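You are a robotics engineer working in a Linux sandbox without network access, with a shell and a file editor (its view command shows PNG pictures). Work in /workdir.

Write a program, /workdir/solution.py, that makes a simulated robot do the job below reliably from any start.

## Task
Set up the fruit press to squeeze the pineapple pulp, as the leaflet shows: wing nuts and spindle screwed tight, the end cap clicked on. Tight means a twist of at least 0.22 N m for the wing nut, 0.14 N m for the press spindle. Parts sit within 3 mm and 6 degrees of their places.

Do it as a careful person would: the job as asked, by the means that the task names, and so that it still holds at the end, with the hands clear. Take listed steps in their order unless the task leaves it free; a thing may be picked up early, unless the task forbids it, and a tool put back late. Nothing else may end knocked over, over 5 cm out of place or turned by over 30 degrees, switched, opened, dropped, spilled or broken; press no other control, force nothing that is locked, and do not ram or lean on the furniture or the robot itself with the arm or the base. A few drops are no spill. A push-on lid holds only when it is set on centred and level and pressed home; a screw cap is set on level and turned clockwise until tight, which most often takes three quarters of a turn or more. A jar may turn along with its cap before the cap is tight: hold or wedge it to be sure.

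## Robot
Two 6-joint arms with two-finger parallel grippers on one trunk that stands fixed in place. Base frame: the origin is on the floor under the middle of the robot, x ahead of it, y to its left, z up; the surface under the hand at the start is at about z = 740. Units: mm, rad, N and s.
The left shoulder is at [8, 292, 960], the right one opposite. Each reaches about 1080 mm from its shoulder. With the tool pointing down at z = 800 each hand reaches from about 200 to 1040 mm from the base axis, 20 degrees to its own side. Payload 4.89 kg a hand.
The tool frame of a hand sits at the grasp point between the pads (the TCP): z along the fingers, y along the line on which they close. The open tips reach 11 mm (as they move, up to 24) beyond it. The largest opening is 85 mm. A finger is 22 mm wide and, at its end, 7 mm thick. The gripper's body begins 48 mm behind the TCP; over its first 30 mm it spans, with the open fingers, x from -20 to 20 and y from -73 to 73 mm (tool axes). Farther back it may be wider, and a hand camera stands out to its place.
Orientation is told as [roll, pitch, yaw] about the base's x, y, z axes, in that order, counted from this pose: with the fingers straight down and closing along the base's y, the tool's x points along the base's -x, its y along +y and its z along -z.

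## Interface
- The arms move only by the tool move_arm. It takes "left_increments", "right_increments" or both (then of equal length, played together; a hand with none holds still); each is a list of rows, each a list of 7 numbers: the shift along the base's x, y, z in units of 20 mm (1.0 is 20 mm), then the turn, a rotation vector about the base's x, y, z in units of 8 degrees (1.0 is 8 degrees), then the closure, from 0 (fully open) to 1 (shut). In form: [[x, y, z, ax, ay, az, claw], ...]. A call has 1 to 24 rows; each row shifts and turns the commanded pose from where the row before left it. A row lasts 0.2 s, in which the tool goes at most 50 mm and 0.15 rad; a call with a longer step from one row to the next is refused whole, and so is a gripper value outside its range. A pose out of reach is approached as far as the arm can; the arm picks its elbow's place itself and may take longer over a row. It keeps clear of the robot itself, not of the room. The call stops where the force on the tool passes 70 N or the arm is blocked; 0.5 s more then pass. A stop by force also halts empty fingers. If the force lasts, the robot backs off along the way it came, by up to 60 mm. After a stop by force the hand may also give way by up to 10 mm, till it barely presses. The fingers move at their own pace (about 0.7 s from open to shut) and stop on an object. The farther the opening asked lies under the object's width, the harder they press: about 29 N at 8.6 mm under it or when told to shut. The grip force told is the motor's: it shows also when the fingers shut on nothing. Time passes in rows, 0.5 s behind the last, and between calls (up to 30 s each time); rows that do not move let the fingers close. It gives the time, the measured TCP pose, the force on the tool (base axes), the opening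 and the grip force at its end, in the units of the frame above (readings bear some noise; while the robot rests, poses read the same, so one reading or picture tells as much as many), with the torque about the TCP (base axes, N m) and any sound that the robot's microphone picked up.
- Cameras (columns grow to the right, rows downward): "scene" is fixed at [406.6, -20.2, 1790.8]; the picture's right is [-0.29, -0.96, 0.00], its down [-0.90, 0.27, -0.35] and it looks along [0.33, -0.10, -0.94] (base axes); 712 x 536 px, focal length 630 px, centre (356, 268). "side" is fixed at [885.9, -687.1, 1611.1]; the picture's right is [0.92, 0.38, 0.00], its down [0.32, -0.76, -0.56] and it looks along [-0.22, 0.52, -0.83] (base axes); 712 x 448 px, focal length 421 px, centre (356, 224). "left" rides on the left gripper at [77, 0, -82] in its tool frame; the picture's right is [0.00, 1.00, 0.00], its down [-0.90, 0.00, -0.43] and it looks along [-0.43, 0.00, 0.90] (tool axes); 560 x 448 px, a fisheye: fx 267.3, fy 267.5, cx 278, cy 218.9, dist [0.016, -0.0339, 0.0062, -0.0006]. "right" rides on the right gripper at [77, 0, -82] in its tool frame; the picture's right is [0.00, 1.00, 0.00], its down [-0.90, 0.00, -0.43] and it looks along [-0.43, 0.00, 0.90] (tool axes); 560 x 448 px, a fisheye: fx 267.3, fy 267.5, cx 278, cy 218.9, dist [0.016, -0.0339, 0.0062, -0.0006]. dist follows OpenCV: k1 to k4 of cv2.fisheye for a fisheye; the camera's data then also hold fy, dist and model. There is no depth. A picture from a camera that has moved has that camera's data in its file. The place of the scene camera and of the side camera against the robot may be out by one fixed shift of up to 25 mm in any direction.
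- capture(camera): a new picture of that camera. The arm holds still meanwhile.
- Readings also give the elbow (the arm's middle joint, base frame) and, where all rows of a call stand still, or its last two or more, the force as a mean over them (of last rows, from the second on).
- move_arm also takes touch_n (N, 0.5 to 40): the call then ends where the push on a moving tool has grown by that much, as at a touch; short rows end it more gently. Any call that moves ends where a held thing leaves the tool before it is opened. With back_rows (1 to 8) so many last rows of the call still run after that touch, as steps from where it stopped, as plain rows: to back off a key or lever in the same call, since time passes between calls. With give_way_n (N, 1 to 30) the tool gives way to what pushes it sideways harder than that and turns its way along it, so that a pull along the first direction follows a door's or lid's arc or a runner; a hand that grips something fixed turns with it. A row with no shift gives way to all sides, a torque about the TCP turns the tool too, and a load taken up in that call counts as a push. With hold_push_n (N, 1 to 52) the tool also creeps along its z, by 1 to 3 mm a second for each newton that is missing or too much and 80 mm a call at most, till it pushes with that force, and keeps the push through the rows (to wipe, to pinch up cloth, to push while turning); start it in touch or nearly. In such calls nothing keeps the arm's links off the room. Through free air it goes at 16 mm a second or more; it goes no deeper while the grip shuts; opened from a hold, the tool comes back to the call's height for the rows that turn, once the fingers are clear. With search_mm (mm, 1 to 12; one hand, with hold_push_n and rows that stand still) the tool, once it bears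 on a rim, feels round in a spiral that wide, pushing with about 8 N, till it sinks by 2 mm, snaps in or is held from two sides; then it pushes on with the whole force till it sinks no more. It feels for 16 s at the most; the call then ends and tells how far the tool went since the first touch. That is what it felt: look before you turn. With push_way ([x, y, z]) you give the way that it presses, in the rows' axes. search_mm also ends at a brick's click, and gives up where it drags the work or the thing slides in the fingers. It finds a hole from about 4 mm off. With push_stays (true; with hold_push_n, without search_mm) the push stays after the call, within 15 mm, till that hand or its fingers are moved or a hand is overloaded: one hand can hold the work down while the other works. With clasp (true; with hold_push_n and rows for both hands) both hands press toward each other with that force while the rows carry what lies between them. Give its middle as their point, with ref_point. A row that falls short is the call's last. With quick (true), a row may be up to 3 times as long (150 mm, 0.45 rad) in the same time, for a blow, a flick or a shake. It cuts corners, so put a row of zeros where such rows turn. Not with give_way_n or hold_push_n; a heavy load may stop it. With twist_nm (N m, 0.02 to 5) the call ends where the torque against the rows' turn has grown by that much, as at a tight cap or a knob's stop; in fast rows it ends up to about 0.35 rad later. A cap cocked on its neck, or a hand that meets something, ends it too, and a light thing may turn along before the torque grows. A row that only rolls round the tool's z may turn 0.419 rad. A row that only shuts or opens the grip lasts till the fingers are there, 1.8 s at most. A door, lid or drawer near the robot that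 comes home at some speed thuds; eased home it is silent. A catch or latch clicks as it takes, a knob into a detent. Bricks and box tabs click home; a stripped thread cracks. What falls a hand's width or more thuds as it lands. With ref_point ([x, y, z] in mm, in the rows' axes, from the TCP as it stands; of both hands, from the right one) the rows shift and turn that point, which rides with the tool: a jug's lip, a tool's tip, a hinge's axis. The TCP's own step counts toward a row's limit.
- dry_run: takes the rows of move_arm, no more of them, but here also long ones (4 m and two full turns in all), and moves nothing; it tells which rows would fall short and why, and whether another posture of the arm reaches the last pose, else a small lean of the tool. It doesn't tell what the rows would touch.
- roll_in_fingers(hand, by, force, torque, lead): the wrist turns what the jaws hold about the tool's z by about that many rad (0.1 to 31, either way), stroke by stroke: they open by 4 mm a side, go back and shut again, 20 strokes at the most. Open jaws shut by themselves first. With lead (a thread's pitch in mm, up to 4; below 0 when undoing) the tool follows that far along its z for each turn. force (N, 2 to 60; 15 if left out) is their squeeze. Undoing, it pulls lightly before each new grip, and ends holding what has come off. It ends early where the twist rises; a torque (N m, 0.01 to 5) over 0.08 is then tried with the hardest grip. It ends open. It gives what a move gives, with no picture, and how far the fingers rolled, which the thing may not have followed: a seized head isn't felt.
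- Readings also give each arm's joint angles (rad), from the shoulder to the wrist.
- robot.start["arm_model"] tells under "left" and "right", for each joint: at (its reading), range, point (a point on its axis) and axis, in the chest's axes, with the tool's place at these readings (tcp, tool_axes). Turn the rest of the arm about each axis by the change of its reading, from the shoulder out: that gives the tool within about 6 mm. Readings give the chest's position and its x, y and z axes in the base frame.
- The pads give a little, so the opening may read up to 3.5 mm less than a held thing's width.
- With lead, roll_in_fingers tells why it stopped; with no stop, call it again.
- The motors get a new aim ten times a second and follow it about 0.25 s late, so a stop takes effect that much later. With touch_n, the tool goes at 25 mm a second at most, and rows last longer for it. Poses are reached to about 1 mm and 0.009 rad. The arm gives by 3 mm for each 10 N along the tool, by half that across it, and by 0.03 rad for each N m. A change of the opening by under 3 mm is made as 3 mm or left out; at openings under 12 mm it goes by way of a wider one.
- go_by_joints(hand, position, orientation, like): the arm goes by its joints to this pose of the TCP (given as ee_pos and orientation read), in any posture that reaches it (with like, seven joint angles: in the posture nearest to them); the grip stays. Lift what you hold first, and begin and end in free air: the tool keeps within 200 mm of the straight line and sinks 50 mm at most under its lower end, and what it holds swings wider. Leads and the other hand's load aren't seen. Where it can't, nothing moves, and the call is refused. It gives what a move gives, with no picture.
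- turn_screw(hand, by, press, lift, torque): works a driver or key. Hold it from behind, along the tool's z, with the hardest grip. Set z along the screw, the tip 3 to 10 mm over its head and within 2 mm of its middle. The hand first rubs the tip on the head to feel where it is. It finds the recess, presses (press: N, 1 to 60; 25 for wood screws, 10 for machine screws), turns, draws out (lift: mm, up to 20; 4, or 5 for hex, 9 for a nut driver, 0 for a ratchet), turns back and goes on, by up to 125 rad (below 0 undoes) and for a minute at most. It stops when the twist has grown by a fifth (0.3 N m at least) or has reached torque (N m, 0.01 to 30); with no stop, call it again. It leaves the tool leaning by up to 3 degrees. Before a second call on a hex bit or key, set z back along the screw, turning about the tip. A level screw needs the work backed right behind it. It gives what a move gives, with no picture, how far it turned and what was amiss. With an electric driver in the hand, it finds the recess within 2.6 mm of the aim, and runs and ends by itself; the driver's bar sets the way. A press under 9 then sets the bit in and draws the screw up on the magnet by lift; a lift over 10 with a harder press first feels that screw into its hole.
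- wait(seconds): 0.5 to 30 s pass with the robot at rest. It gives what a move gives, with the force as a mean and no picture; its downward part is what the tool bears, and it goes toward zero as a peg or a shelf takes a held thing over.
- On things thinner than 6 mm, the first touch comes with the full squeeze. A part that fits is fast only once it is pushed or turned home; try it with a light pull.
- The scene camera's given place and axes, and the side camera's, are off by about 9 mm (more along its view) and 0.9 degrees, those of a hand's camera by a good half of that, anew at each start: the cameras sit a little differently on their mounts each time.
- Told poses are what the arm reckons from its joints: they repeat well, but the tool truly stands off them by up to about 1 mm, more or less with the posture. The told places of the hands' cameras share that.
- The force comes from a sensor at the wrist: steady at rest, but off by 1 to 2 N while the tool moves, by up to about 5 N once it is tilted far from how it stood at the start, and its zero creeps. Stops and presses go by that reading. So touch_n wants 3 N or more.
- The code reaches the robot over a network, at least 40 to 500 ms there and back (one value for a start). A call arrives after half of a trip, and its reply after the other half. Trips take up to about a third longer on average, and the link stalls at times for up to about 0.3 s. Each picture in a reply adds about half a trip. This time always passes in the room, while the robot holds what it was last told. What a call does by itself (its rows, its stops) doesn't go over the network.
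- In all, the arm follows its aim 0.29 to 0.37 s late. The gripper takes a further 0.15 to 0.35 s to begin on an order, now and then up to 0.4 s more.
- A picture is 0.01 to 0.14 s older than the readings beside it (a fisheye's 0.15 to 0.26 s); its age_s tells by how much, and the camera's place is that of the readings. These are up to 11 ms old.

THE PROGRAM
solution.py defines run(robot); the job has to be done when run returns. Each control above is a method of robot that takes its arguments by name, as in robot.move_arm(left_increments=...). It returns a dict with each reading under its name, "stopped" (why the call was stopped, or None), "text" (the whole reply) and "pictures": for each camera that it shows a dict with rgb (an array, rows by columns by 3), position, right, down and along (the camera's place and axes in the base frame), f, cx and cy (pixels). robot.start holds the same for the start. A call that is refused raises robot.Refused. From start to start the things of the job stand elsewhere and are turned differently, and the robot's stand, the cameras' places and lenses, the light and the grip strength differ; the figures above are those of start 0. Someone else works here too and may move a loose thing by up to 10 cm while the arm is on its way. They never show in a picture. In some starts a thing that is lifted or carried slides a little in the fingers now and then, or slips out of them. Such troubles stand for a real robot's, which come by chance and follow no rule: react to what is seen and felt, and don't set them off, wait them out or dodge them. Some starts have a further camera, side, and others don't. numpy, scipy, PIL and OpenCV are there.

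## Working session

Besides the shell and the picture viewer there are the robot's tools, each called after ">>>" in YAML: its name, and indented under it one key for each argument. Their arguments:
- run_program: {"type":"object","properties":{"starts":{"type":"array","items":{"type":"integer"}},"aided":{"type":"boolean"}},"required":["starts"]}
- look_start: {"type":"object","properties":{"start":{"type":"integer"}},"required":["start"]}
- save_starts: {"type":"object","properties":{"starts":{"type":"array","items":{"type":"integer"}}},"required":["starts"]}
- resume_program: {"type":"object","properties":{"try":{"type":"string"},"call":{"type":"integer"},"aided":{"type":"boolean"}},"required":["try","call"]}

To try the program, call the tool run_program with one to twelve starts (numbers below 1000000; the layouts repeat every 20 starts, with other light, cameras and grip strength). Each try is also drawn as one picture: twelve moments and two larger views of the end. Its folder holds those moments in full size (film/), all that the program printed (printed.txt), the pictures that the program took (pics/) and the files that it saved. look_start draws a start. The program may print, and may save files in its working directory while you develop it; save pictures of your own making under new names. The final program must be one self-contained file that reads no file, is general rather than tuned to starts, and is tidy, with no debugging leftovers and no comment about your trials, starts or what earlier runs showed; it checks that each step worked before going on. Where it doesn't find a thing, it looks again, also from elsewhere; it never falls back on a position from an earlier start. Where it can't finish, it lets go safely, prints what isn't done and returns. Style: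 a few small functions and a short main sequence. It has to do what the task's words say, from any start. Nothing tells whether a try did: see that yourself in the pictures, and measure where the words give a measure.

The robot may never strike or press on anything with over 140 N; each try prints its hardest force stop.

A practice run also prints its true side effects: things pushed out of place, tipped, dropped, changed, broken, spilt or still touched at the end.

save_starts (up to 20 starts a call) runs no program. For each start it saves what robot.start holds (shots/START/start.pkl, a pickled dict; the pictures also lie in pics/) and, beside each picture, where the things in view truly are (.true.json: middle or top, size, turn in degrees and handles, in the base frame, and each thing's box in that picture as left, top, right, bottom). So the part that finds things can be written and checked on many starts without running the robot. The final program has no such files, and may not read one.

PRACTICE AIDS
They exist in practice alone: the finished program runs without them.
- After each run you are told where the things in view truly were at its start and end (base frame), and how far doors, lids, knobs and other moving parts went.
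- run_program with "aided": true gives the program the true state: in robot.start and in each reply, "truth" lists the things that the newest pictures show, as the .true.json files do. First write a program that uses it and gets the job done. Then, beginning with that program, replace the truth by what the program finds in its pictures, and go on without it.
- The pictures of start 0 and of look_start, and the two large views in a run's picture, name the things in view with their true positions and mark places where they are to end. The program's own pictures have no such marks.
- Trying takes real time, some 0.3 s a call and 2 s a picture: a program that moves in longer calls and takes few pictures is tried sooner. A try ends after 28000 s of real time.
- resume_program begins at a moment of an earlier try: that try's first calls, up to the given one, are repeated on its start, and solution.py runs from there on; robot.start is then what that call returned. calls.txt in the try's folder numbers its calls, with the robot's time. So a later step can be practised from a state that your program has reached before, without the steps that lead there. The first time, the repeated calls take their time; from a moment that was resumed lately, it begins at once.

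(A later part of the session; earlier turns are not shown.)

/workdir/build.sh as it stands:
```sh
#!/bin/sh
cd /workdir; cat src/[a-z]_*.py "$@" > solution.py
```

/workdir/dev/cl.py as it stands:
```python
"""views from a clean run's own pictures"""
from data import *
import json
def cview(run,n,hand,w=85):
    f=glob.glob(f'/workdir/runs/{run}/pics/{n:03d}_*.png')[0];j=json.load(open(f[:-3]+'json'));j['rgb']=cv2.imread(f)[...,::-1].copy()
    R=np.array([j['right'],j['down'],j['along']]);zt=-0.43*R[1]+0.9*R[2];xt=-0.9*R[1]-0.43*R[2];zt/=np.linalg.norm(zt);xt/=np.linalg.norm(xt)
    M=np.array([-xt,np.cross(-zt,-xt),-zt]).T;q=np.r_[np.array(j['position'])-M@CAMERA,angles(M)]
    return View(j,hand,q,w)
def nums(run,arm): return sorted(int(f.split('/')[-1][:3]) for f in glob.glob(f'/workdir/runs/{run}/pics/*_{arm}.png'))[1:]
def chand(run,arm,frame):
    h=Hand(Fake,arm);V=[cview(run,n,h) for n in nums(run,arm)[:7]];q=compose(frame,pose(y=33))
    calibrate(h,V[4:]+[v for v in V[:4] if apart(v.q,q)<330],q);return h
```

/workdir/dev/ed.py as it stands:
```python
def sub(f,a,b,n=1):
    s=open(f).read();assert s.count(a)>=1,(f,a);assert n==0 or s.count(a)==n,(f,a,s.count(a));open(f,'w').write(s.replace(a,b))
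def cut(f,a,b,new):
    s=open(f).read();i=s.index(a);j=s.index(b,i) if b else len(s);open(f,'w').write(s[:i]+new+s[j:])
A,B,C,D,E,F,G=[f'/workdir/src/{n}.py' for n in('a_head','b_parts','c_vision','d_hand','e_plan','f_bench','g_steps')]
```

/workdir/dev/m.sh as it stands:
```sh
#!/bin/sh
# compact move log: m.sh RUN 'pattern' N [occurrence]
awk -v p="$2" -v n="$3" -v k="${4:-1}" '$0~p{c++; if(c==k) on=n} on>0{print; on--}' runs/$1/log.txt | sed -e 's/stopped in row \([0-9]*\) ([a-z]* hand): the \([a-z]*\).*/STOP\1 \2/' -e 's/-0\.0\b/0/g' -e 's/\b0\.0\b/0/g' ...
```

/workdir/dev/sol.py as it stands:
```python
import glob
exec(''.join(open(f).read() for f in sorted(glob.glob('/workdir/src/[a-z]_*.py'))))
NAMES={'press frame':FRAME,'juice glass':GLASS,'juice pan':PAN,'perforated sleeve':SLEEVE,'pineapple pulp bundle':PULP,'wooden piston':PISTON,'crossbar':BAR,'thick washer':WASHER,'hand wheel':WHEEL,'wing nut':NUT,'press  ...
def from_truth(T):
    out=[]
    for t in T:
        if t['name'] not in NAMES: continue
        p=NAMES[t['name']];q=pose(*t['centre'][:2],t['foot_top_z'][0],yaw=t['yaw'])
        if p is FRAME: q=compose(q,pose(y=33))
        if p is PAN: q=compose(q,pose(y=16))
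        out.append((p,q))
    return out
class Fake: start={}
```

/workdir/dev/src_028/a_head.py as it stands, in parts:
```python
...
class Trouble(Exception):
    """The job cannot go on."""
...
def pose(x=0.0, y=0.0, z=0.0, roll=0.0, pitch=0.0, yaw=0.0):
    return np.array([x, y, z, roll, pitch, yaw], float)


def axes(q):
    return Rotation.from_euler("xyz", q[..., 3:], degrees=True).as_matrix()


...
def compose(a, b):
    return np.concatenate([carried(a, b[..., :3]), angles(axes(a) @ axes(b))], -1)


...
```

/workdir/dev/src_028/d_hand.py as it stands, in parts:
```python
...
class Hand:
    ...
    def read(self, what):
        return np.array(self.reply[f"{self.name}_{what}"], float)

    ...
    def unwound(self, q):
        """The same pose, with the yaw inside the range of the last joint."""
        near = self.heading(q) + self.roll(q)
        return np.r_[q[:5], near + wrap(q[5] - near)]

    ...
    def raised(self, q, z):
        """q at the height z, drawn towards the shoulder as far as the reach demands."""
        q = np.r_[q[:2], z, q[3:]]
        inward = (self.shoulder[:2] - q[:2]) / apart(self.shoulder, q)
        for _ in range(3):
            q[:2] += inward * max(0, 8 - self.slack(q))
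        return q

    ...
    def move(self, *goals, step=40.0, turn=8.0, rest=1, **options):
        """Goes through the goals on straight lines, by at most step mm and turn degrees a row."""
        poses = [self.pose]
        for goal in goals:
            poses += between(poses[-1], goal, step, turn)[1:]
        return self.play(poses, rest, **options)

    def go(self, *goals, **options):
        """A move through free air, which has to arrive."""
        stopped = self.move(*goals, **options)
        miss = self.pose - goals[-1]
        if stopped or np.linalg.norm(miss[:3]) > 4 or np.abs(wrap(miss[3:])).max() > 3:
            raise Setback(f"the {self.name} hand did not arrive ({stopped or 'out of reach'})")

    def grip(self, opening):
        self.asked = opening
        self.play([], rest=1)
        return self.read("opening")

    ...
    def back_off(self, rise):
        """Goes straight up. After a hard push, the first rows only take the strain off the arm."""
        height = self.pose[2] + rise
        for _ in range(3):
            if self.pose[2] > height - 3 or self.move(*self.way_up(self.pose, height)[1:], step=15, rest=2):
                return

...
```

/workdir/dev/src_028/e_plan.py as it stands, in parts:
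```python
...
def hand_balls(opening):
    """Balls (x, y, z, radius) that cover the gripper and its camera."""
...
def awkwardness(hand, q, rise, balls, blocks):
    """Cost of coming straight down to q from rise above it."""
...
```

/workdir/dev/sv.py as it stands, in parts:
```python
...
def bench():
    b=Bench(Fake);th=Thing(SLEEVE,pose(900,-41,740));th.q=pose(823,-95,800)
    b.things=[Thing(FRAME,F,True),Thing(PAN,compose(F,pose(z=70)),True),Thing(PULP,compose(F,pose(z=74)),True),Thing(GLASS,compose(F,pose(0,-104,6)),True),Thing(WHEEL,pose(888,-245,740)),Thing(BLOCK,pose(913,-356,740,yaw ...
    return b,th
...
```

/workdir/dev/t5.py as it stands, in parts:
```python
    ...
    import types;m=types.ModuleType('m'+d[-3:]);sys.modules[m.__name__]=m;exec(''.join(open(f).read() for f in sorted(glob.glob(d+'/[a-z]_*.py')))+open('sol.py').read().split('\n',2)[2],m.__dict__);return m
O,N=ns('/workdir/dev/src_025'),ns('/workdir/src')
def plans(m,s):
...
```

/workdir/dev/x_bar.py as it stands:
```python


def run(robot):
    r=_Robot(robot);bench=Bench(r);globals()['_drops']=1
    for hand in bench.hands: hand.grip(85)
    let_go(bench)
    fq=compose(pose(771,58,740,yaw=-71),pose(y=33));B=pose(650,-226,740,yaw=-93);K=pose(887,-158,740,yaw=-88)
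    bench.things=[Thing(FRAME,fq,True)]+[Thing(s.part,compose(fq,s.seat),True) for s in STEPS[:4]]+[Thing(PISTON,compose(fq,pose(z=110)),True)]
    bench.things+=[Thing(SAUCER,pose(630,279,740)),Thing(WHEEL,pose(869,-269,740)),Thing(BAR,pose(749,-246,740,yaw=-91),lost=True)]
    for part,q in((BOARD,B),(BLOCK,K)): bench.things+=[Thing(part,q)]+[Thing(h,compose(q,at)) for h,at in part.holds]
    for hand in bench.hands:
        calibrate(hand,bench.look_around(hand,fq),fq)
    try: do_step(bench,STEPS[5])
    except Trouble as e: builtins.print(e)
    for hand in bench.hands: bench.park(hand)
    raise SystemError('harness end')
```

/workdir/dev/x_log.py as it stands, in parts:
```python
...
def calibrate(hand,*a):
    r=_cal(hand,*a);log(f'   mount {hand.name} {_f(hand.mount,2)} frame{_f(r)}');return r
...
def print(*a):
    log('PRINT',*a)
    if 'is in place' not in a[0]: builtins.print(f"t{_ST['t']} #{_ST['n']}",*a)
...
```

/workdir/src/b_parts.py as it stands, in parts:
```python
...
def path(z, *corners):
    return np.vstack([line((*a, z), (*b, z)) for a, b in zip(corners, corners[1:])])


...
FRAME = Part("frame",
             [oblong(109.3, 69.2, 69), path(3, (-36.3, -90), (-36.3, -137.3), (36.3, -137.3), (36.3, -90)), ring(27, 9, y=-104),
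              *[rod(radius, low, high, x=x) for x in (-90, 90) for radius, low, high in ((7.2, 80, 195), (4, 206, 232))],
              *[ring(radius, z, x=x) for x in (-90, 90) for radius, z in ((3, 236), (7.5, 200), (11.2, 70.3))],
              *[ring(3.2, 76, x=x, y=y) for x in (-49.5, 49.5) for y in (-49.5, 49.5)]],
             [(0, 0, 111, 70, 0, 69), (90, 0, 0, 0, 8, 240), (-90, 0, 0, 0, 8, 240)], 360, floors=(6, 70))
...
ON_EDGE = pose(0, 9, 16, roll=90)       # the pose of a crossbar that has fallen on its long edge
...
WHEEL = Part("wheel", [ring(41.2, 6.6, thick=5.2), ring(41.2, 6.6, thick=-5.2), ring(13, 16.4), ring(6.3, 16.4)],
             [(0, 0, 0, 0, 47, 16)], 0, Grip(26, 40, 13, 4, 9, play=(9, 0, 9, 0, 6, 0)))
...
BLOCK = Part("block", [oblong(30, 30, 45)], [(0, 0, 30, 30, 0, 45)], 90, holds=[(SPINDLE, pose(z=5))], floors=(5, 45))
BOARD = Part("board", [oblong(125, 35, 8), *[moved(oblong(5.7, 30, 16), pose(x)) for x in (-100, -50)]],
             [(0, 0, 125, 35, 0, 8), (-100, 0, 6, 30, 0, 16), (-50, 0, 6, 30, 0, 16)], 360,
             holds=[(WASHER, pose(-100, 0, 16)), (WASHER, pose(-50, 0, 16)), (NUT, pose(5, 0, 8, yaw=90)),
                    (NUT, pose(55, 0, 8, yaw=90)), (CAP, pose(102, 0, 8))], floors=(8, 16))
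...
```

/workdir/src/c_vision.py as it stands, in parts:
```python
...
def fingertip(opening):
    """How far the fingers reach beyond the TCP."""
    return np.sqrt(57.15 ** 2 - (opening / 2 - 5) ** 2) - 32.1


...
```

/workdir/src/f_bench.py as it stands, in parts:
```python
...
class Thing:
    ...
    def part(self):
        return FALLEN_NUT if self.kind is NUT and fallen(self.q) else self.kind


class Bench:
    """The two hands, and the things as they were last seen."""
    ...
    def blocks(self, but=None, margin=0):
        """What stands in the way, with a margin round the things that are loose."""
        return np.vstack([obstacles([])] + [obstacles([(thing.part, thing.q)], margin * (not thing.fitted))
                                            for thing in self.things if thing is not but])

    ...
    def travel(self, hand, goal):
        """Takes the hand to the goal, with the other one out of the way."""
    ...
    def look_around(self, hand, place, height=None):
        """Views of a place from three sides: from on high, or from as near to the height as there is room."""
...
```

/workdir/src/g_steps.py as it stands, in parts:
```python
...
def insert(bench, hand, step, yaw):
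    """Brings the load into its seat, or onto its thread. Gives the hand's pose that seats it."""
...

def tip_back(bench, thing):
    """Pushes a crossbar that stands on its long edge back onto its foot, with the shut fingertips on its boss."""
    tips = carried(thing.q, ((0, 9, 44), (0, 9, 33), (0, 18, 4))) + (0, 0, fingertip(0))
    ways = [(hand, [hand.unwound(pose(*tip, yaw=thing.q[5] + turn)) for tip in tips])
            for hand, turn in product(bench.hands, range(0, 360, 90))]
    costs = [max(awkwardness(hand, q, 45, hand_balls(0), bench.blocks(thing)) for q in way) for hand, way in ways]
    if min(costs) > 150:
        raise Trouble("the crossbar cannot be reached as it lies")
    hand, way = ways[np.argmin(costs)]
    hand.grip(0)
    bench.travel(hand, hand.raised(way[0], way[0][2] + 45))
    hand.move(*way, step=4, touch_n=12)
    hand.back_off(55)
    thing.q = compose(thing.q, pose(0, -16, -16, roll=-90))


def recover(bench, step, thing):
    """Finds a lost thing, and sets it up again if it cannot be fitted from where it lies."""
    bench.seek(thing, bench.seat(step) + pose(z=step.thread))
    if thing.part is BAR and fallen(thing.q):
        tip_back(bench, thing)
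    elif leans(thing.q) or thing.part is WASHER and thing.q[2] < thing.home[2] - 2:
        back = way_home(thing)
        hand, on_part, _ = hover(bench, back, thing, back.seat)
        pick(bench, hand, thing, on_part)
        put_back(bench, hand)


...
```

```bash
cd /workdir; sh dev/m.sh 029_start134 'candidates crossbar spread 22' 14; grep "touch_n=12" runs/029_start134/log.txt | cut -c1-220; grep "candidates crossbar spread 22" runs/029_start134/log.txt | cut -c1-220
```

```text
   candidates crossbar spread 22 17s 1.44/0.86[743 -244 756]t90 1.36/0.78[737 -243 756]t90 0.69/0.32[744 -243 766]t49 0.67/0.35[732 -244 771]t29  TRUE[743.0 -244.0 740.0 -95.0] top772.0 tilt90
#40 1r[743.8 -244.6 920.3][-0.1 -0.3 123.4] F[0.9 0 0] M[-0.03 0.12 0.02] w0.0 g24.0
#41 24r d[31.1 -2.5 42.8] a[-0.1 0.2 -128.9][774.6 -246.2 962.3][0.1 0 -5.4] F[0.9 0.1 0.1] M[-0.02 0.10 0.03] w0.0 g23.5
#42 7r d[0 0 -128.2][774.3 -246.3 834.2][0.1 0 -5.4] F[1.2 0.1 0.1] M[-0.01 0.15 0.03] w0.0 g24.1
#43 24r d[-39.2 3.0 -35.4] a[-0.1 0 -0.1] touch_n=12[734.7 -244.6 799.6][0.1 -0.1 -5.4] F[2.8 1.0 1.7] M[0.00 0.15 -0.01] w0.0 g20.2
#44 6r d[0 0 55.0][734.2 -244.8 854.5][0.1 0 -5.4] F[0.7 -0.1 -0.7] M[-0.01 0.08 0.00] w0.0 g24.0
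== crossbar at [715 -241 740 0 0 85]: left grasp[4.7 0 27.5 0 -15.0 180.0] yaw 109
#45 20r d[-304.2 -235.2 225.5] a[-0.1 0 5.4][430.2 -479.3 1079.7][0 0.2 -0.3] F[1.1 0.6 -0.4] M[-0.09 0.16 -0.01] w0.0 g23.9
#46 24r d[286.2 -716.3 -174.7] a[-10.1 -8.7 -95.4][714.7 -236.6 907.1][-0.4 -15.3 -95.3] F[0.1 0.8 0] M[-0.11 -0.01 0.03] w48.5 g0.0
#47 5r d[0 0 -80.4][715.2 -236.5 826.6][-0.4 -15.3 -95.3] F[-0.1 0.8 -0.4] M[-0.14 -0.01 0.03] w48.5 g0.0
#48 capture left
   locate crossbar in 1 spread 8 shares [0.33 0.13] NONE  TRUE[728.0 -243.0 740.0 -95.0] top772.0 tilt90
PRINT Setback: the crossbar is not where it was.
#49 18r d[-21.2 21.2 213.4][694.2 -215.5 1039.3][-0.3 -15.3 -95.3] F[0 0.8 -0.8] M[-0.17 -0.02 0.01] w48.5 g0.0
#43 t655.0 R 24r d[-39.2 3.0 -35.4] a[-0.1 0.0 -0.1] touch_n=12 -> [734.7 -244.6 799.6][0.1 -0.1 -5.4] F[2.8 1.0 1.7] M[0.00 0.15 -0.01] w0.0 g20.2
#75 t776.1 R 24r d[-38.9 3.0 -36.0] a[0.1 -0.1 0.3] touch_n=12 -> [720.8 -242.1 799.3][-0.1 0.1 -6.0] F[1.1 -0.3 0.0] M[0.05 0.16 0.00] w0.0 g23.3
#105 t884.1 R 24r d[-39.6 4.6 -36.5] a[0.1 -0.1 -0.3] touch_n=12 -> [707.2 -240.7 797.7][-0.1 0.1 -6.4] F[1.2 0.1 0.5] M[-0.01 0.15 0.01] w0.0 g24.2
#135 t992.9 R 24r d[-40.1 3.4 -36.4] a[0.1 0.1 -0.1] touch_n=12 -> [692.3 -239.1 799.1][-0.1 -0.2 -4.7] F[3.9 0.1 1.1] M[0.05 0.17 -0.02] w0.0 g15.1
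   candidates crossbar spread 22 17s 1.44/0.86[743 -244 756]t90 1.36/0.78[737 -243 756]t90 0.69/0.32[744 -243 766]t49 0.67/0.35[732 -244 771]t29  TRUE[743.0 -244.0 740.0 -95.0] top772.0 tilt90
   candidates crossbar spread 22 16s 1.50/0.87[728 -243 756]t90 1.42/0.79[722 -242 756]t90 0.62/0.25[730 -243 764]t47 0.58/0.30[724 -241 757]t42  TRUE[728.0 -243.0 740.0 -95.0] top772.0 tilt90
   candidates crossbar spread 22 16s 1.48/0.86[715 -241 756]t90 1.38/0.76[710 -241 756]t90 0.63/0.28[716 -244 769]t52 0.62/0.34[705 -240 772]t26  TRUE[715.0 -241.0 740.0 -96.0] top772.0 tilt90
   candidates crossbar spread 22 16s 1.39/0.81[700 -240 756]t90 1.36/0.79[694 -239 756]t90 0.69/0.37[689 -239 768]t0 0.61/0.29[698 -239 761]t45  TRUE[699.0 -240.0 740.0 -94.0] top772.0 tilt90
   candidates crossbar spread 22 15s 1.42/0.97[682 -238 759]t40 0.84/0.44[684 -238 756]t21 0.81/0.41[685 -239 756]t90 0.79/0.34[688 -238 752]t0  TRUE[681.0 -238.0 740.0 -95.0] top779.0 tilt42
```

```bash
cd /workdir; export OMP_NUM_THREADS=1; cat > /tmp/e.py <<'EOF'
import sys; sys.path.insert(0,'/workdir/dev')
from ed import *
cut(G,'def tip_back(','def recover(','''def tip_back(bench, thing):
    """Takes a crossbar that stands on its long edge by its boss, and tilts it till it sinks back onto its foot."""
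    edge, on_boss = compose(thing.q, pose(y=-16)), pose(0, 20 + fingertip(24), 12, roll=-90)
    arc = [compose(compose(edge, pose(roll=-angle)), on_boss) for angle in range(0, 50, 9)]
    ways = [(hand, [hand.unwound(compose(q, pose(yaw=flip))) for q in arc]) for hand, flip in product(bench.hands, (0, 180))]
    costs = [max(awkwardness(hand, q, 45, hand_balls(36), bench.blocks(thing)) for q in way) for hand, way in ways]
    if min(costs) > 150:
        raise Trouble("the crossbar cannot be reached as it lies")
    hand, way = ways[np.argmin(costs)]
    hand.asked, thing.lost = 42, True
    bench.travel(hand, hand.raised(way[0], way[0][2] + 45))
    hand.go(way[0], step=5, touch_n=6)
    hand.grip(14)
    hand.move(*(q + pose(z=3) for q in way), turn=3, touch_n=15)
    hand.grip(32)
    hand.move(compose(hand.pose, pose(z=35)), step=4, touch_n=15)
    hand.back_off(55)
    thing.q, thing.lost = compose(compose(edge, pose(roll=-90)), pose(y=16)), False


''')
EOF
python3 /tmp/e.py; ./build.sh dev/x_log.py dev/x_bar.py; cat > /tmp/f.py <<'EOF'
import sys; sys.path.insert(0,'/workdir/dev')
from sol import *
np.set_printoptions(suppress=True,precision=1)
b=Bench(Fake);fq=compose(pose(771,58,740,yaw=-71),pose(y=33));B=pose(650,-226,740,yaw=-93);K=pose(887,-158,740,yaw=-88)
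b.things=[Thing(FRAME,fq,True),Thing(WHEEL,pose(869,-269,740))]
for part,q in((BOARD,B),(BLOCK,K)): b.things+=[Thing(part,q)]+[Thing(h,compose(q,at)) for h,at in part.holds]
for yaw in(85,-95):
    q=compose(pose(738.3,-243.8,740,yaw=yaw),ON_EDGE)
    edge,on_boss=compose(q,pose(y=-16)),pose(0,20+fingertip(24),12,roll=-90)
    arc=[compose(compose(edge,pose(roll=-a)),on_boss) for a in range(0,50,9)]
    print(edge,compose(compose(edge,pose(roll=-90)),pose(y=16)))
    for hand,flip in product(b.hands,(0,180)):
        way=[hand.unwound(compose(p,pose(yaw=flip))) for p in arc];print(hand.name,way[0],way[-1],[round(awkwardness(hand,p,45,hand_balls(36),b.blocks())) for p in way])
EOF
python3 /tmp/f.py
```

```text
[ 729.3 -243.   740.    90.     0.    85. ] [ 713.4 -241.6  740.     0.     0.    85. ]
left [ 741.3 -244.1  784.6    0.     0.    85. ] [ 706.4 -241.   780.   -45.     0.    85. ] [307, 41, 1, 1, 6, 30]
left [ 741.3 -244.1  784.6   -0.    -0.   -95. ] [ 706.4 -241.   780.    45.    -0.   -95. ] [306, 40, 1, 1, 5, 29]
right [ 741.3 -244.1  784.6    0.     0.    85. ] [ 706.4 -241.   780.   -45.     0.    85. ] [1, 1, 1, 1, 5, 30]
right [ 741.3 -244.1  784.6   -0.    -0.   -95. ] [ 706.4 -241.   780.    45.    -0.   -95. ] [1, 1, 1, 1, 6, 30]
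[ 747.3 -244.6  740.    90.     0.   -95. ] [ 763.2 -246.   740.     0.     0.   -95. ]
left [ 735.3 -243.5  784.6    0.     0.   -95. ] [ 770.2 -246.6  780.   -45.     0.   -95. ] [257, 781, 1617, 2763, 4202, 5889]
left [ 735.3 -243.5  784.6   -0.    -0.    85. ] [ 770.2 -246.6  780.    45.     0.    85. ] [258, 781, 1617, 2764, 4202, 5889]
right [ 735.3 -243.5  784.6    0.     0.   -95. ] [ 770.2 -246.6  780.   -45.     0.   -95. ] [1, 1, 1, 1, 6, 91]
right [ 735.3 -243.5  784.6   -0.    -0.    85. ] [ 770.2 -246.6  780.    45.     0.    85. ] [1, 1, 1, 1, 6, 90]
```

>>> resume_program:
  try: "028_start134"
  call: 185
  aided: true

```text
start 134: the program crashed; ended at 1381 s after 254 calls; force stops 0; side effects: none; picture: runs/030_start134/film.png
truly, at the start (base frame, mm): press frame middle [771.0, 58.0, 858.0], turned -71.0 degrees; juice glass middle [592.0, 463.0, 765.0], turned -100.0 degrees; juice pan middle [857.0, 301.0, 753.0], turned -84.0 degrees; perforated sleeve middle [789.0, 446.0, 775.0], turned 162.0 degrees; pineapple pulp bundle middle [630.0, 278.0, 763.0], turned -91.0 degrees; wooden piston middle [682.0, 465.0, 763.0], turned -94.0 degrees; crossbar middle [749.0, -246.0, 752.0], turned -91.0 degrees; thick washer middle [655.0, -126.0, 758.0], turned -93.0 degrees; thick washer middle [653.0, -176.0, 758.0], turned -93.0 degrees; hand wheel middle [869.0, -269.0, 748.0], turned -125.0 degrees; wing nut middle [650.0, -231.0, 758.0], turned -3.0 degrees; wing nut middle [647.0, -281.0, 758.0], turned -3.0 degrees; press spindle middle [887.0, -158.0, 801.0], turned -88.0 degrees; end cap middle [644.0, -328.0, 757.0], turned -93.0 degrees; small saucer middle [630.0, 279.0, 748.0], turned -91.0 degrees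; parts board middle [650.0, -226.0, 748.0], turned -93.0 degrees
truly, at the end (base frame, mm): press frame middle [771.0, 58.0, 858.0], turned -71.0 degrees; juice glass middle [703.0, 35.0, 771.0], turned -90.0 degrees; juice pan middle [788.0, 63.0, 823.0], turned -72.0 degrees; perforated sleeve middle [803.0, 68.0, 849.0], turned 135.0 degrees; wooden piston middle [802.0, 69.0, 873.0], turned -125.0 degrees; crossbar middle [717.0, -240.0, 752.0], turned -76.0 degrees; thick washer middle [643.0, -126.0, 758.0], turned -91.0 degrees; thick washer middle [642.0, -176.0, 758.0], turned -91.0 degrees; hand wheel middle [869.0, -269.0, 748.0], turned -125.0 degrees; wing nut middle [641.0, -231.0, 758.0], turned -1.0 degrees; wing nut middle [640.0, -281.0, 758.0], turned 0.0 degrees; press spindle middle [887.0, -158.0, 801.0], turned -88.0 degrees; end cap middle [640.0, -328.0, 757.0], turned -90.0 degrees; white bearing middle [630.0, -635.0, 758.0], turned -90.0 degrees; white bearing middle [680.0, -635.0, 758.0], turned -90.0 degrees; small saucer middle [630.0, 279.0, 748.0], turned -91.0 degrees
t671.1 #50 Setback: the crossbar is not where it was.
t802.8 #89 Setback: the fingers missed the crossbar.
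t915.0 #121 Setback: the fingers missed the crossbar.
t1028.2 #153 Setback: the fingers missed the crossbar.
t1142.1 #186 Setback: the fingers missed the crossbar.
t1254.8 #218 Setback: the fingers missed the crossbar.
t1368.7 #250 Setback: the fingers missed the crossbar.
the crossbar could not be fitted
Traceback (most recent call last):
  File "solution.py", line 1431, in run
    raise SystemError('harness end')
SystemError: harness end
```

```bash
cd /workdir; sh dev/m.sh 030_start134 'candidates crossbar spread 22' 20 | cut -c1-180; echo; sh dev/m.sh 030_start134 'candidates crossbar spread 22' 16 2 | cut -c1-180; grep "hold crossbar" runs/030_start134/log.txt | cut -c1-200; ls runs/030_start134/*held.jpg
```

```text
   candidates crossbar spread 22 17s 1.40/0.83[743 -244 756]t90 1.32/0.76[737 -244 756]t90 0.69/0.31[743 -243 766]t47 0.67/0.34[732 -244 771]t29  TRUE[743.0 -244.0 740.0 -95.0] top
#40 19r d[-0.9 -0.6 -90.7] a[-0.1 -0.1 -38.0][742.7 -244.2 829.5][-0.3 0 85.6] F[0.8 0.2 0.1] M[-0.05 0.09 0.02] w41.5 g0.0
#41 10r d[0.2 0.1 -44.9] a[0 0.3 -0.5] touch_n=6[743.0 -244.0 784.4][-0.2 0 85.1] F[0.9 -0.2 0.3] M[0.01 0.11 0.03] w41.5 g0.1
#42 1r[742.8 -243.9 784.4][0.3 0.1 85.1] F[-0.1 0.1 0.1] M[0.01 0.15 0.03] w24.0 g30.0
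#43 19r d[-34.8 2.8 -1.4] a[-3.7 -45.1 0.1] touch_n=15[707.5 -241.3 783.1][-45.1 -0.2 85.1] F[-0.4 0.5 -2.0] M[-0.02 0.28 0.01] w24.0 g30.4
#44 1r[707.5 -241.4 783.8][-45.0 -0.2 85.1] F[0.2 0.4 4.0] M[-0.02 0.26 0.01] w31.5 g0.0
#45 10r d[-24.7 2.0 24.8] touch_n=15[683.6 -239.5 808.3][-45.1 -0.2 85.1] F[-0.2 0.9 1.7] M[-0.06 0.18 -0.05] w32.0 g0.0
#46 6r d[0 0 55.0][684.0 -239.6 863.5][-45.1 -0.2 85.1] F[-0.5 0.5 1.6] M[-0.04 0.16 -0.01] w31.5 g0.1
== crossbar at [715 -242 740 0 0 85]: left grasp[4.7 0 27.5 0 -15.0 180.0] yaw 109
#47 22r d[-254.0 -240.4 216.5] a[21.3 33.6 -85.0][429.0 -480.0 1080.2][-0.4 0.1 -0.1] F[1.2 0.3 -0.5] M[-0.05 0.18 0.00] w31.5 g0.1
#48 24r d[286.0 -716.9 -174.2] a[-9.9 -8.8 -95.1][716.6 -236.6 906.3][0 -15.1 -95.1] F[-0.3 1.3 -0.3] M[-0.21 -0.06 0.04] w48.5 g0.0
#49 5r d[0 0 -80.4][716.7 -236.6 825.4][0 -15.1 -95.1] F[0 1.0 -0.2] M[-0.16 0.01 0.03] w48.5 g0.1
#50 capture left
   locate crossbar in 1 spread 8 shares [0.23 0.23] NONE  TRUE[739.0 -244.0 740.0 -95.0] top772.0 tilt90
PRINT Setback: the crossbar is not where it was.
#51 18r d[-21.2 21.2 214.6][695.5 -215.4 1039.8][0 -15.1 -95.1] F[0.2 1.0 -0.8] M[-0.17 0.02 0.00] w48.5 g0.0
#52 1r[695.5 -215.4 1039.8][0 -15.1 -95.1] F[0 0.9 -0.8] M[-0.16 0.00 0.01] w85.2 g0.1
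#53 1r[429.3 -479.7 1080.1][-0.4 0.1 0] F[0.9 0 -0.2] M[-0.01 0.12 0.00] w85.2 g0.1
#54 21r d[-265.5 695.4 40.2] a[9.9 9.1 95.1][429.0 480.2 1079.9][0 0.1 0.1] F[-0.2 -0.2 -0.7] M[0.01 -0.02 0.01] w85.2 g0.1
#55 13r d[287.4 213.0 -40.1] a[0.2 -0.3 -86.2][716.8 -266.1 1040.5][0.3 0.2 -85.9] F[0.5 -0.4 -0.7] M[0.03 0.05 0.01] w85.2 g0.1

   candidates crossbar spread 22 17s 1.50/0.86[740 -244 756]t90 1.41/0.76[734 -244 756]t90 0.70/0.32[740 -244 759]t54 0.65/0.34[729 -243 768]t0  TRUE[739.0 -244.0 740.0 -95.0] top7
#74 23r d[0.3 0.4 -90.5] a[-0.5 0 -68.3][738.7 -244.3 829.9][-0.1 0.3 85.7] F[0.9 -0.3 0.6] M[0.03 0.10 0.02] w42.5 g0.0
#75 11r d[0.9 0.1 -45.3] a[0.3 0.1 -0.4] touch_n=6[740.0 -244.3 785.1][-0.1 -0.2 85.2] F[0.5 0 0.8] M[-0.01 0.06 0.01] w42.5 g0.0
#76 1r[740.0 -244.3 785.0][-0.1 -0.2 85.2] F[0.4 -0.2 0.9] M[0.04 0.06 0.05] w24.0 g28.4
#77 19r d[-35.4 2.9 -2.0] a[-3.8 -44.7 0.2] touch_n=15[704.1 -241.5 782.9][-44.4 -0.1 85.3] F[-0.2 0.5 -1.6] M[-0.01 0.35 0.00] w24.0 g28.8
#78 1r[704.3 -241.5 783.1][-44.7 -0.1 85.3] F[-1.0 1.1 1.7] M[-0.06 0.21 -0.02] w32.0 g0.8
#79 10r d[-24.5 2.0 24.9] touch_n=15[680.5 -240.1 807.6][-44.7 -0.1 85.3] F[-0.3 0.7 2.6] M[-0.05 0.24 -0.03] w32.0 g0.0
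#80 6r d[0 0 55.0][679.9 -239.8 863.2][-44.7 -0.1 85.3] F[-0.6 0.7 2.0] M[-0.03 0.16 -0.03] w32.0 g0.1
== crossbar at [712 -242 740 0 0 85]: left grasp[4.7 0 27.5 0 -15.0 180.0] yaw 109
#81 22r d[-249.9 -240.2 216.8] a[21.2 33.2 -85.3][431.2 -479.5 1079.8][0.1 0.1 0] F[0.8 0.1 0.1] M[-0.02 0.12 0.00] w32.0 g0.2
#82 24r d[283.1 -717.5 -174.0] a[-9.9 -9.1 -94.8][712.2 -237.7 905.4][-0.1 -14.9 -94.6] F[-0.2 1.1 -0.5] M[-0.17 -0.04 0.04] w48.5 g0.0
#83 5r d[0 0 -80.4][712.2 -237.7 825.5][0 -14.9 -94.6] F[-0.6 0.9 0.1] M[-0.12 -0.09 0.04] w48.5 g0.0
#84 capture left
   locate crossbar in 1 spread 8 shares [0.95 0.57] [713.4 -241.7 740.0 88.6] moved[1.7 0.2 3.3]  TRUE[713.0 -242.0 740.0 -95.0] top764.0 tilt0
#85 2r d[1.3 0.7 -24.0] a[-0.1 0 3.2][713.3 -237.0 801.6][0 -15.0 -91.5] F[-0.1 1.1 0] M[-0.16 -0.02 0.04] w48.5 g0.1
#86 8r d[0.2 0 -34.1] a[0 0 0.1] touch_n=6[713.8 -237.0 767.3][0.1 -14.9 -91.5] F[0.3 0.9 0] M[-0.16 -0.01 0.03] w48.5 g0.1
   hold crossbar share 0.22 stay 0.21 [-2.6 0.0 -27.7 -0.0 -15.0 180.0]  at[713.5 -241.7 740.0 -0.1 0.0 88.8]  TRUE[713.0 -242.0 740.0 -91.0] top764.0 tilt0
   hold crossbar share 0.25 stay 0.22 [-2.8 0.0 -28.5 -0.0 15.0 0.0]  at[714.7 -241.5 740.0 0.3 0.1 -87.9]  TRUE[714.0 -242.0 740.0 -88.0] top764.0 tilt0
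   hold crossbar share 0.21 stay 0.23 [-3.1 0.0 -27.7 -0.0 15.0 0.0]  at[715.5 -241.4 740.0 0.1 -0.1 -85.0]  TRUE[715.0 -241.0 740.0 -85.0] top764.0 tilt1
   hold crossbar share 0.30 stay 0.27 [-2.8 0.0 -27.8 -0.0 15.0 0.0]  at[716.2 -240.2 740.0 0.0 -0.4 -81.9]  TRUE[716.0 -241.0 740.0 -82.0] top764.0 tilt0
   hold crossbar share 0.29 stay 0.23 [-3.0 0.0 -28.4 -0.0 15.0 0.0]  at[716.9 -240.4 740.0 0.2 -0.1 -78.9]  TRUE[717.0 -240.0 740.0 -79.0] top764.0 tilt0
   hold crossbar share 0.27 stay 0.25 [-1.4 0.0 -27.5 -0.0 8.0 0.0]  at[717.9 -240.2 740.0 -0.1 0.1 -75.7]  TRUE[718.0 -240.0 740.0 -76.0] top764.0 tilt0
runs/030_start134/o_088_held.jpg
runs/030_start134/o_120_held.jpg
runs/030_start134/o_152_held.jpg
runs/030_start134/o_185_held.jpg
runs/030_start134/o_217_held.jpg
runs/030_start134/o_249_held.jpg
```

```bash
cd /workdir; export OMP_NUM_THREADS=1; grep "mount" runs/030_start134/log.txt; cat > /tmp/f.py <<'EOF'
import sys; sys.path.insert(0,'/workdir/dev')
from cl import *
print([chand('028_start134',a,pose(771,58,740,yaw=-71)).mount.round(2).tolist() for a in('left','right')])
EOF
cd dev; python3 /tmp/f.py | tee /tmp/mounts.txt; cd ..; cat > /tmp/e.py <<'EOF'
import sys; sys.path.insert(0,'/workdir/dev')
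from ed import *
cut(G,'def tip_back(','def recover(','''def tip_back(bench, thing):
    """Takes a crossbar that stands on its long edge by its boss, and tilts it till it sinks back onto its foot."""
    edge, on_boss = compose(thing.q, pose(y=-15)), pose(0, 19 + fingertip(24), 12, roll=-90)
    arc = [compose(compose(edge, pose(roll=-angle)), on_boss) for angle in range(0, 45, 7)]
    arc.append(arc[-1] + pose(*axes(edge) @ (0, 8, -25)))
    ways = [(hand, [hand.unwound(compose(q, pose(yaw=flip))) for q in arc]) for hand, flip in product(bench.hands, (0, 180))]
    costs = [max(awkwardness(hand, q, 45, hand_balls(32), bench.blocks(thing)) for q in way) for hand, way in ways]
    if min(costs) > 150:
        raise Trouble("the crossbar cannot be reached as it lies")
    hand, (upright, *tilting, away) = ways[np.argmin(costs)]
    hand.asked, thing.lost = 42, True
    bench.travel(hand, hand.raised(upright, upright[2] + 45))
    hand.go(upright, step=5, touch_n=6)
    hand.grip(14)
    hand.move(*tilting, turn=4, touch_n=15)
    hand.grip(30)
    hand.move(away, step=3, touch_n=10)
    hand.back_off(55)
    thing.q, thing.lost = compose(thing.q, pose(0, -16, -16, roll=-90)), False


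''')
sub('/workdir/dev/x_bar.py','''    for hand in bench.hands:
        calibrate(hand,bench.look_around(hand,fq),fq)
''','''    for hand,m in zip(bench.hands,%s): hand.mount=np.array(m)
'''%open('/tmp/mounts.txt').read().strip())
EOF
python3 /tmp/e.py; ./build.sh dev/x_log.py dev/x_bar.py
```

```text
   mount left [-1.95 -1.13 9.30 -0.77 1.83 -2.85] frame[802.5 69.1 740.0 0.0 0.0 -68.0]
   mount right [-1.60 -3.89 9.23 -0.45 0.04 -0.64] frame[802.6 69.0 740.0 0.0 0.0 -71.4]
[[1.34, -0.47, 8.46, -0.66, 0.3, 0.26], [-1.06, -3.87, 9.13, -0.39, -0.06, -0.46]]
```

>>> resume_program:
  try: "028_start134"
  call: 185
  aided: true

```text
start 134: the program crashed; ended at 664 s after 54 calls; force stops 0; side effects: none; picture: runs/031_start134/film.png
truly, at the start (base frame, mm): press frame middle [771.0, 58.0, 858.0], turned -71.0 degrees; juice glass middle [592.0, 463.0, 765.0], turned -100.0 degrees; juice pan middle [857.0, 301.0, 753.0], turned -84.0 degrees; perforated sleeve middle [789.0, 446.0, 775.0], turned 162.0 degrees; pineapple pulp bundle middle [630.0, 278.0, 763.0], turned -91.0 degrees; wooden piston middle [682.0, 465.0, 763.0], turned -94.0 degrees; crossbar middle [749.0, -246.0, 752.0], turned -91.0 degrees; thick washer middle [655.0, -126.0, 758.0], turned -93.0 degrees; thick washer middle [653.0, -176.0, 758.0], turned -93.0 degrees; hand wheel middle [869.0, -269.0, 748.0], turned -125.0 degrees; wing nut middle [650.0, -231.0, 758.0], turned -3.0 degrees; wing nut middle [647.0, -281.0, 758.0], turned -3.0 degrees; press spindle middle [887.0, -158.0, 801.0], turned -88.0 degrees; end cap middle [644.0, -328.0, 757.0], turned -93.0 degrees; small saucer middle [630.0, 279.0, 748.0], turned -91.0 degrees; parts board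 middle [650.0, -226.0, 748.0], turned -93.0 degrees
truly, at the end (base frame, mm): press frame middle [771.0, 58.0, 858.0], turned -71.0 degrees; juice glass middle [703.0, 35.0, 771.0], turned -90.0 degrees; juice pan middle [788.0, 63.0, 823.0], turned -72.0 degrees; perforated sleeve middle [803.0, 68.0, 849.0], turned 135.0 degrees; wooden piston middle [802.0, 69.0, 873.0], turned -125.0 degrees; crossbar middle [802.0, 68.0, 952.0], turned -72.0 degrees; thick washer middle [655.0, -126.0, 758.0], turned -93.0 degrees; thick washer middle [653.0, -176.0, 758.0], turned -93.0 degrees; hand wheel middle [869.0, -269.0, 748.0], turned -125.0 degrees; wing nut middle [640.0, -231.0, 758.0], turned -6.0 degrees; wing nut middle [647.0, -281.0, 758.0], turned -3.0 degrees; press spindle middle [887.0, -158.0, 801.0], turned -88.0 degrees; end cap middle [644.0, -328.0, 757.0], turned -93.0 degrees; white bearing middle [630.0, -635.0, 758.0], turned -90.0 degrees; white bearing middle [680.0, -635.0, 758.0], turned -90.0 degrees; small saucer middle [630.0, 279.0, 748.0], turned -91.0 degrees
Traceback (most recent call last):
  File "solution.py", line 1431, in run
    raise SystemError('harness end')
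SystemError: harness end
```

```bash
cd /workdir; cat > /tmp/e.py <<'EOF'
import sys; sys.path.insert(0,'/workdir/dev')
from ed import *
sub(G,"compose(edge, pose(roll=-angle))","compose(edge, pose(z=angle / 5, roll=-angle))")
sub(G,"(0, 8, -25)","(0, 7, -15)")
sub(G,"pose(0, -16, -16, roll=-90)","pose(0, -16, -8, roll=-90)")
EOF
python3 /tmp/e.py; ./build.sh dev/x_log.py dev/x_bar.py
```

```text
(no output)
```

>>> resume_program:
  try: "028_start134"
  call: 185
  aided: true

```text
start 134: the program crashed; ended at 661 s after 54 calls; force stops 0; side effects: none; picture: runs/032_start134/film.png
truly, at the start (base frame, mm): press frame middle [771.0, 58.0, 858.0], turned -71.0 degrees; juice glass middle [592.0, 463.0, 765.0], turned -100.0 degrees; juice pan middle [857.0, 301.0, 753.0], turned -84.0 degrees; perforated sleeve middle [789.0, 446.0, 775.0], turned 162.0 degrees; pineapple pulp bundle middle [630.0, 278.0, 763.0], turned -91.0 degrees; wooden piston middle [682.0, 465.0, 763.0], turned -94.0 degrees; crossbar middle [749.0, -246.0, 752.0], turned -91.0 degrees; thick washer middle [655.0, -126.0, 758.0], turned -93.0 degrees; thick washer middle [653.0, -176.0, 758.0], turned -93.0 degrees; hand wheel middle [869.0, -269.0, 748.0], turned -125.0 degrees; wing nut middle [650.0, -231.0, 758.0], turned -3.0 degrees; wing nut middle [647.0, -281.0, 758.0], turned -3.0 degrees; press spindle middle [887.0, -158.0, 801.0], turned -88.0 degrees; end cap middle [644.0, -328.0, 757.0], turned -93.0 degrees; small saucer middle [630.0, 279.0, 748.0], turned -91.0 degrees; parts board middle [650.0, -226.0, 748.0], turned -93.0 degrees
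truly, at the end (base frame, mm): press frame middle [771.0, 58.0, 858.0], turned -71.0 degrees; juice glass middle [703.0, 35.0, 771.0], turned -90.0 degrees; juice pan middle [788.0, 63.0, 823.0], turned -72.0 degrees; perforated sleeve middle [803.0, 68.0, 849.0], turned 135.0 degrees; wooden piston middle [802.0, 69.0, 873.0], turned -125.0 degrees; crossbar middle [802.0, 69.0, 952.0], turned -72.0 degrees; thick washer middle [655.0, -126.0, 758.0], turned -93.0 degrees; thick washer middle [653.0, -176.0, 758.0], turned -93.0 degrees; hand wheel middle [869.0, -269.0, 748.0], turned -125.0 degrees; wing nut middle [644.0, -232.0, 758.0], turned -3.0 degrees; wing nut middle [647.0, -281.0, 758.0], turned -3.0 degrees; press spindle middle [887.0, -158.0, 801.0], turned -88.0 degrees; end cap middle [644.0, -328.0, 757.0], turned -93.0 degrees; white bearing middle [630.0, -635.0, 758.0], turned -90.0 degrees; white bearing middle [680.0, -635.0, 758.0], turned -90.0 degrees; small saucer middle [630.0, 279.0, 748.0], turned -91.0 degrees
Traceback (most recent call last):
  File "solution.py", line 1431, in run
    raise SystemError('harness end')
SystemError: harness end
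```

```bash
cd /workdir; sh dev/m.sh 032_start134 'candidates crossbar spread 22' 16 | cut -c1-170
```

```text
   candidates crossbar spread 22 17s 1.41/0.83[743 -244 756]t90 1.33/0.75[737 -244 756]t90 0.70/0.32[744 -244 767]t48 0.65/0.33[732 -245 770]t30  TRUE[743.0 -244.0 740.0 
#25 19r d[-0.9 -0.6 -90.9] a[0.3 -0.1 -38.8][742.7 -244.1 829.2][0 -0.4 85.1] F[0.5 0.3 0] M[-0.06 0.06 0.02] w41.5 g0.0
#26 10r d[0.3 0 -44.6] a[-0.4 0 -0.2] touch_n=6[742.9 -244.0 784.7][0 0.1 84.6] F[0.7 0.4 -0.2] M[-0.06 0.08 0.03] w41.5 g0.1
#27 1r[742.9 -243.9 784.7][0 0.1 84.7] F[0.7 0.5 -0.1] M[-0.05 0.08 0.11] w24.0 g30.0
#28 13r d[-23.7 1.9 -3.3] a[-3.7 -41.8 0.2] touch_n=15[719.3 -242.4 781.3][-42.3 0 84.9] F[-1.1 0.2 2.2] M[-0.20 0.27 -0.05] w24.0 g30.1
#29 1r[719.2 -242.4 781.2][-42.3 0 84.9] F[-0.7 0.8 1.6] M[-0.04 0.23 0.00] w30.0 g0.4
#30 7r d[-14.9 1.7 7.2] a[0 0.3 0] touch_n=10[704.0 -240.2 788.3][-41.8 0 84.9] F[-0.1 0.7 1.5] M[-0.06 0.16 -0.02] w30.0 g0.0
#31 6r d[0 0 55.0][704.2 -240.3 843.8][-41.8 0 84.9] F[-0.5 0.8 1.5] M[-0.08 0.12 -0.04] w30.0 g0.0
== crossbar at [723 -242 740 0 0 85]: left grasp[4.7 0 27.5 0 -15.0 180.0] yaw 109
#32 22r d[-274.2 -239.7 236.2] a[21.2 30.3 -84.9][429.4 -480.0 1079.1][0 0 0.2] F[1.2 0.7 -0.4] M[-0.12 0.17 -0.01] w30.0 g0.1
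#33 24r d[293.2 -716.1 -173.9] a[-9.7 -9.2 -95.0][722.6 -237.1 906.1][-0.1 -15.0 -95.0] F[0.1 1.0 -0.2] M[-0.15 0.01 0.04] w48.5 g0.1
#34 5r d[0.7 -0.7 -80.4][723.4 -237.5 825.8][0 -15.0 -95.0] F[0 1.0 -0.4] M[-0.18 -0.01 0.02] w48.5 g0.1
#35 capture left
   locate crossbar in 1 spread 8 shares [0.93 0.93] [725.4 -243.3 740.0 85.0] moved[2.3 -0.9 0.1]  TRUE[725.0 -243.0 740.0 -95.0] top764.0 tilt0
#36 2r d[2.4 -1.1 -24.3][725.6 -238.8 801.1][-0.1 -15.0 -95.0] F[-0.4 1.4 -0.9] M[-0.25 -0.05 0.04] w48.5 g0.1
#37 8r d[0.2 0.2 -33.6] a[0 -0.1 0] touch_n=6[725.5 -239.0 768.0][0.5 -15.0 -95.1] F[-0.3 1.1 -0.6] M[-0.21 -0.04 0.03] w48.5 g0.0
```

```bash
cd /workdir; ./build.sh; cp solution.py dev/solution_033.py; rm -rf dev/src_033; cp -r src dev/src_033; awk 'length>130' solution.py | wc -l; python3 - <<'EOF'
import ast,re
s=open('/workdir/solution.py').read();t=ast.parse(s)
names=[n.name for n in ast.walk(t) if isinstance(n,(ast.FunctionDef,ast.ClassDef))]+[a.asname or a.name for n in t.body if isinstance(n,(ast.Import,ast.ImportFrom)) for a in n.names]+[x.id for n in t.body if isinstance(n,ast.Assign) for x in ast.walk(n.targets[0]) if isinstance(x,ast.Name)]
print('unused:',[n for n in names if len(re.findall(r'\b'+n+r'\b',s))<2])
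EOF
diff dev/solution_028.py solution.py
```

```text
0
unused: ['run', '__post_init__']
220a221,225
> ON_EDGE = pose(0, 9, 16, roll=90)       # the pose of a crossbar that has fallen on its long edge
> BAR_ON_EDGE = Part("crossbar",
>                    [oblong(107.8, 8.8, 31.6), moved(np.vstack([ring(14, 24, arc=(0, 180)), rod(14, 18, 24)]), ON_EDGE),
>                     *[line((-108, y, 0.4), (108, y, 0.4), facing=(0, 9 * y, 0)) for y in (-8.8, 8.8)]],
>                    [(0, 0, 108, 9, 0, 32)], 360)
522a528,534
> def sightings_on_edge(views, near, spread):
>     """Like sightings, for a crossbar on its long edge. Only the fine fit tells on which side its boss is."""
>     merit, rough, share = max(sightings(views, BAR_ON_EDGE, pose(*near[:2], TABLE), spread), key=itemgetter(0))
>     fits = [refine(views, BAR_ON_EDGE.edges, rough + pose(yaw=flip), (3, 3, 0, 0, 0, 3)) for flip in (0, 180)]
>     return [(merit - share + fine, compose(q, ON_EDGE), fine) for q, fine in fits]
> 
> 
944c956,958
<                 for merit, q, share in sightings_askew(views, part, near, spread, floors)]
---
>                 for merit, q, share in sightings_askew(views, part, near, spread, floors) if not (fallen(q) and part.flat)]
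>         if part is BAR:
>             seen += sightings_on_edge(views, near, spread)
950c964
<             return (all(apart(q, other.q) > other.part.solid for other in taken) and not (fallen(q) and part.flat)
---
>             return (all(apart(q, other.q) > other.part.solid for other in taken)
1224a1239,1259
> def tip_back(bench, thing):
>     """Takes a crossbar that stands on its long edge by its boss, and tilts it till it sinks back onto its foot."""
>     edge, on_boss = compose(thing.q, pose(y=-15)), pose(0, 19 + fingertip(24), 12, roll=-90)
>     arc = [compose(compose(edge, pose(z=angle / 5, roll=-angle)), on_boss) for angle in range(0, 45, 7)]
>     arc.append(arc[-1] + pose(*axes(edge) @ (0, 7, -15)))
>     ways = [(hand, [hand.unwound(compose(q, pose(yaw=flip))) for q in arc]) for hand, flip in product(bench.hands, (0, 180))]
>     costs = [max(awkwardness(hand, q, 45, hand_balls(32), bench.blocks(thing)) for q in way) for hand, way in ways]
>     if min(costs) > 150:
>         raise Trouble("the crossbar cannot be reached as it lies")
>     hand, (upright, *tilting, away) = ways[np.argmin(costs)]
>     hand.asked, thing.lost = 42, True
>     bench.travel(hand, hand.raised(upright, upright[2] + 45))
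>     hand.go(upright, step=5, touch_n=6)
>     hand.grip(14)
>     hand.move(*tilting, turn=4, touch_n=15)
>     hand.grip(30)
>     hand.move(away, step=3, touch_n=10)
>     hand.back_off(55)
>     thing.q, thing.lost = compose(thing.q, pose(0, -16, -8, roll=-90)), False
> 
> 
1226c1261
<     """Finds a lost thing, and puts it back if it cannot be fitted from where it lies."""
---
>     """Finds a lost thing, and sets it up again if it cannot be fitted from where it lies."""
1228c1263,1265
<     if leans(thing.q) or thing.part is WASHER and thing.q[2] < thing.home[2] - 2:
---
>     if thing.part is BAR and fallen(thing.q):
>         tip_back(bench, thing)
>     elif leans(thing.q) or thing.part is WASHER and thing.q[2] < thing.home[2] - 2:
```

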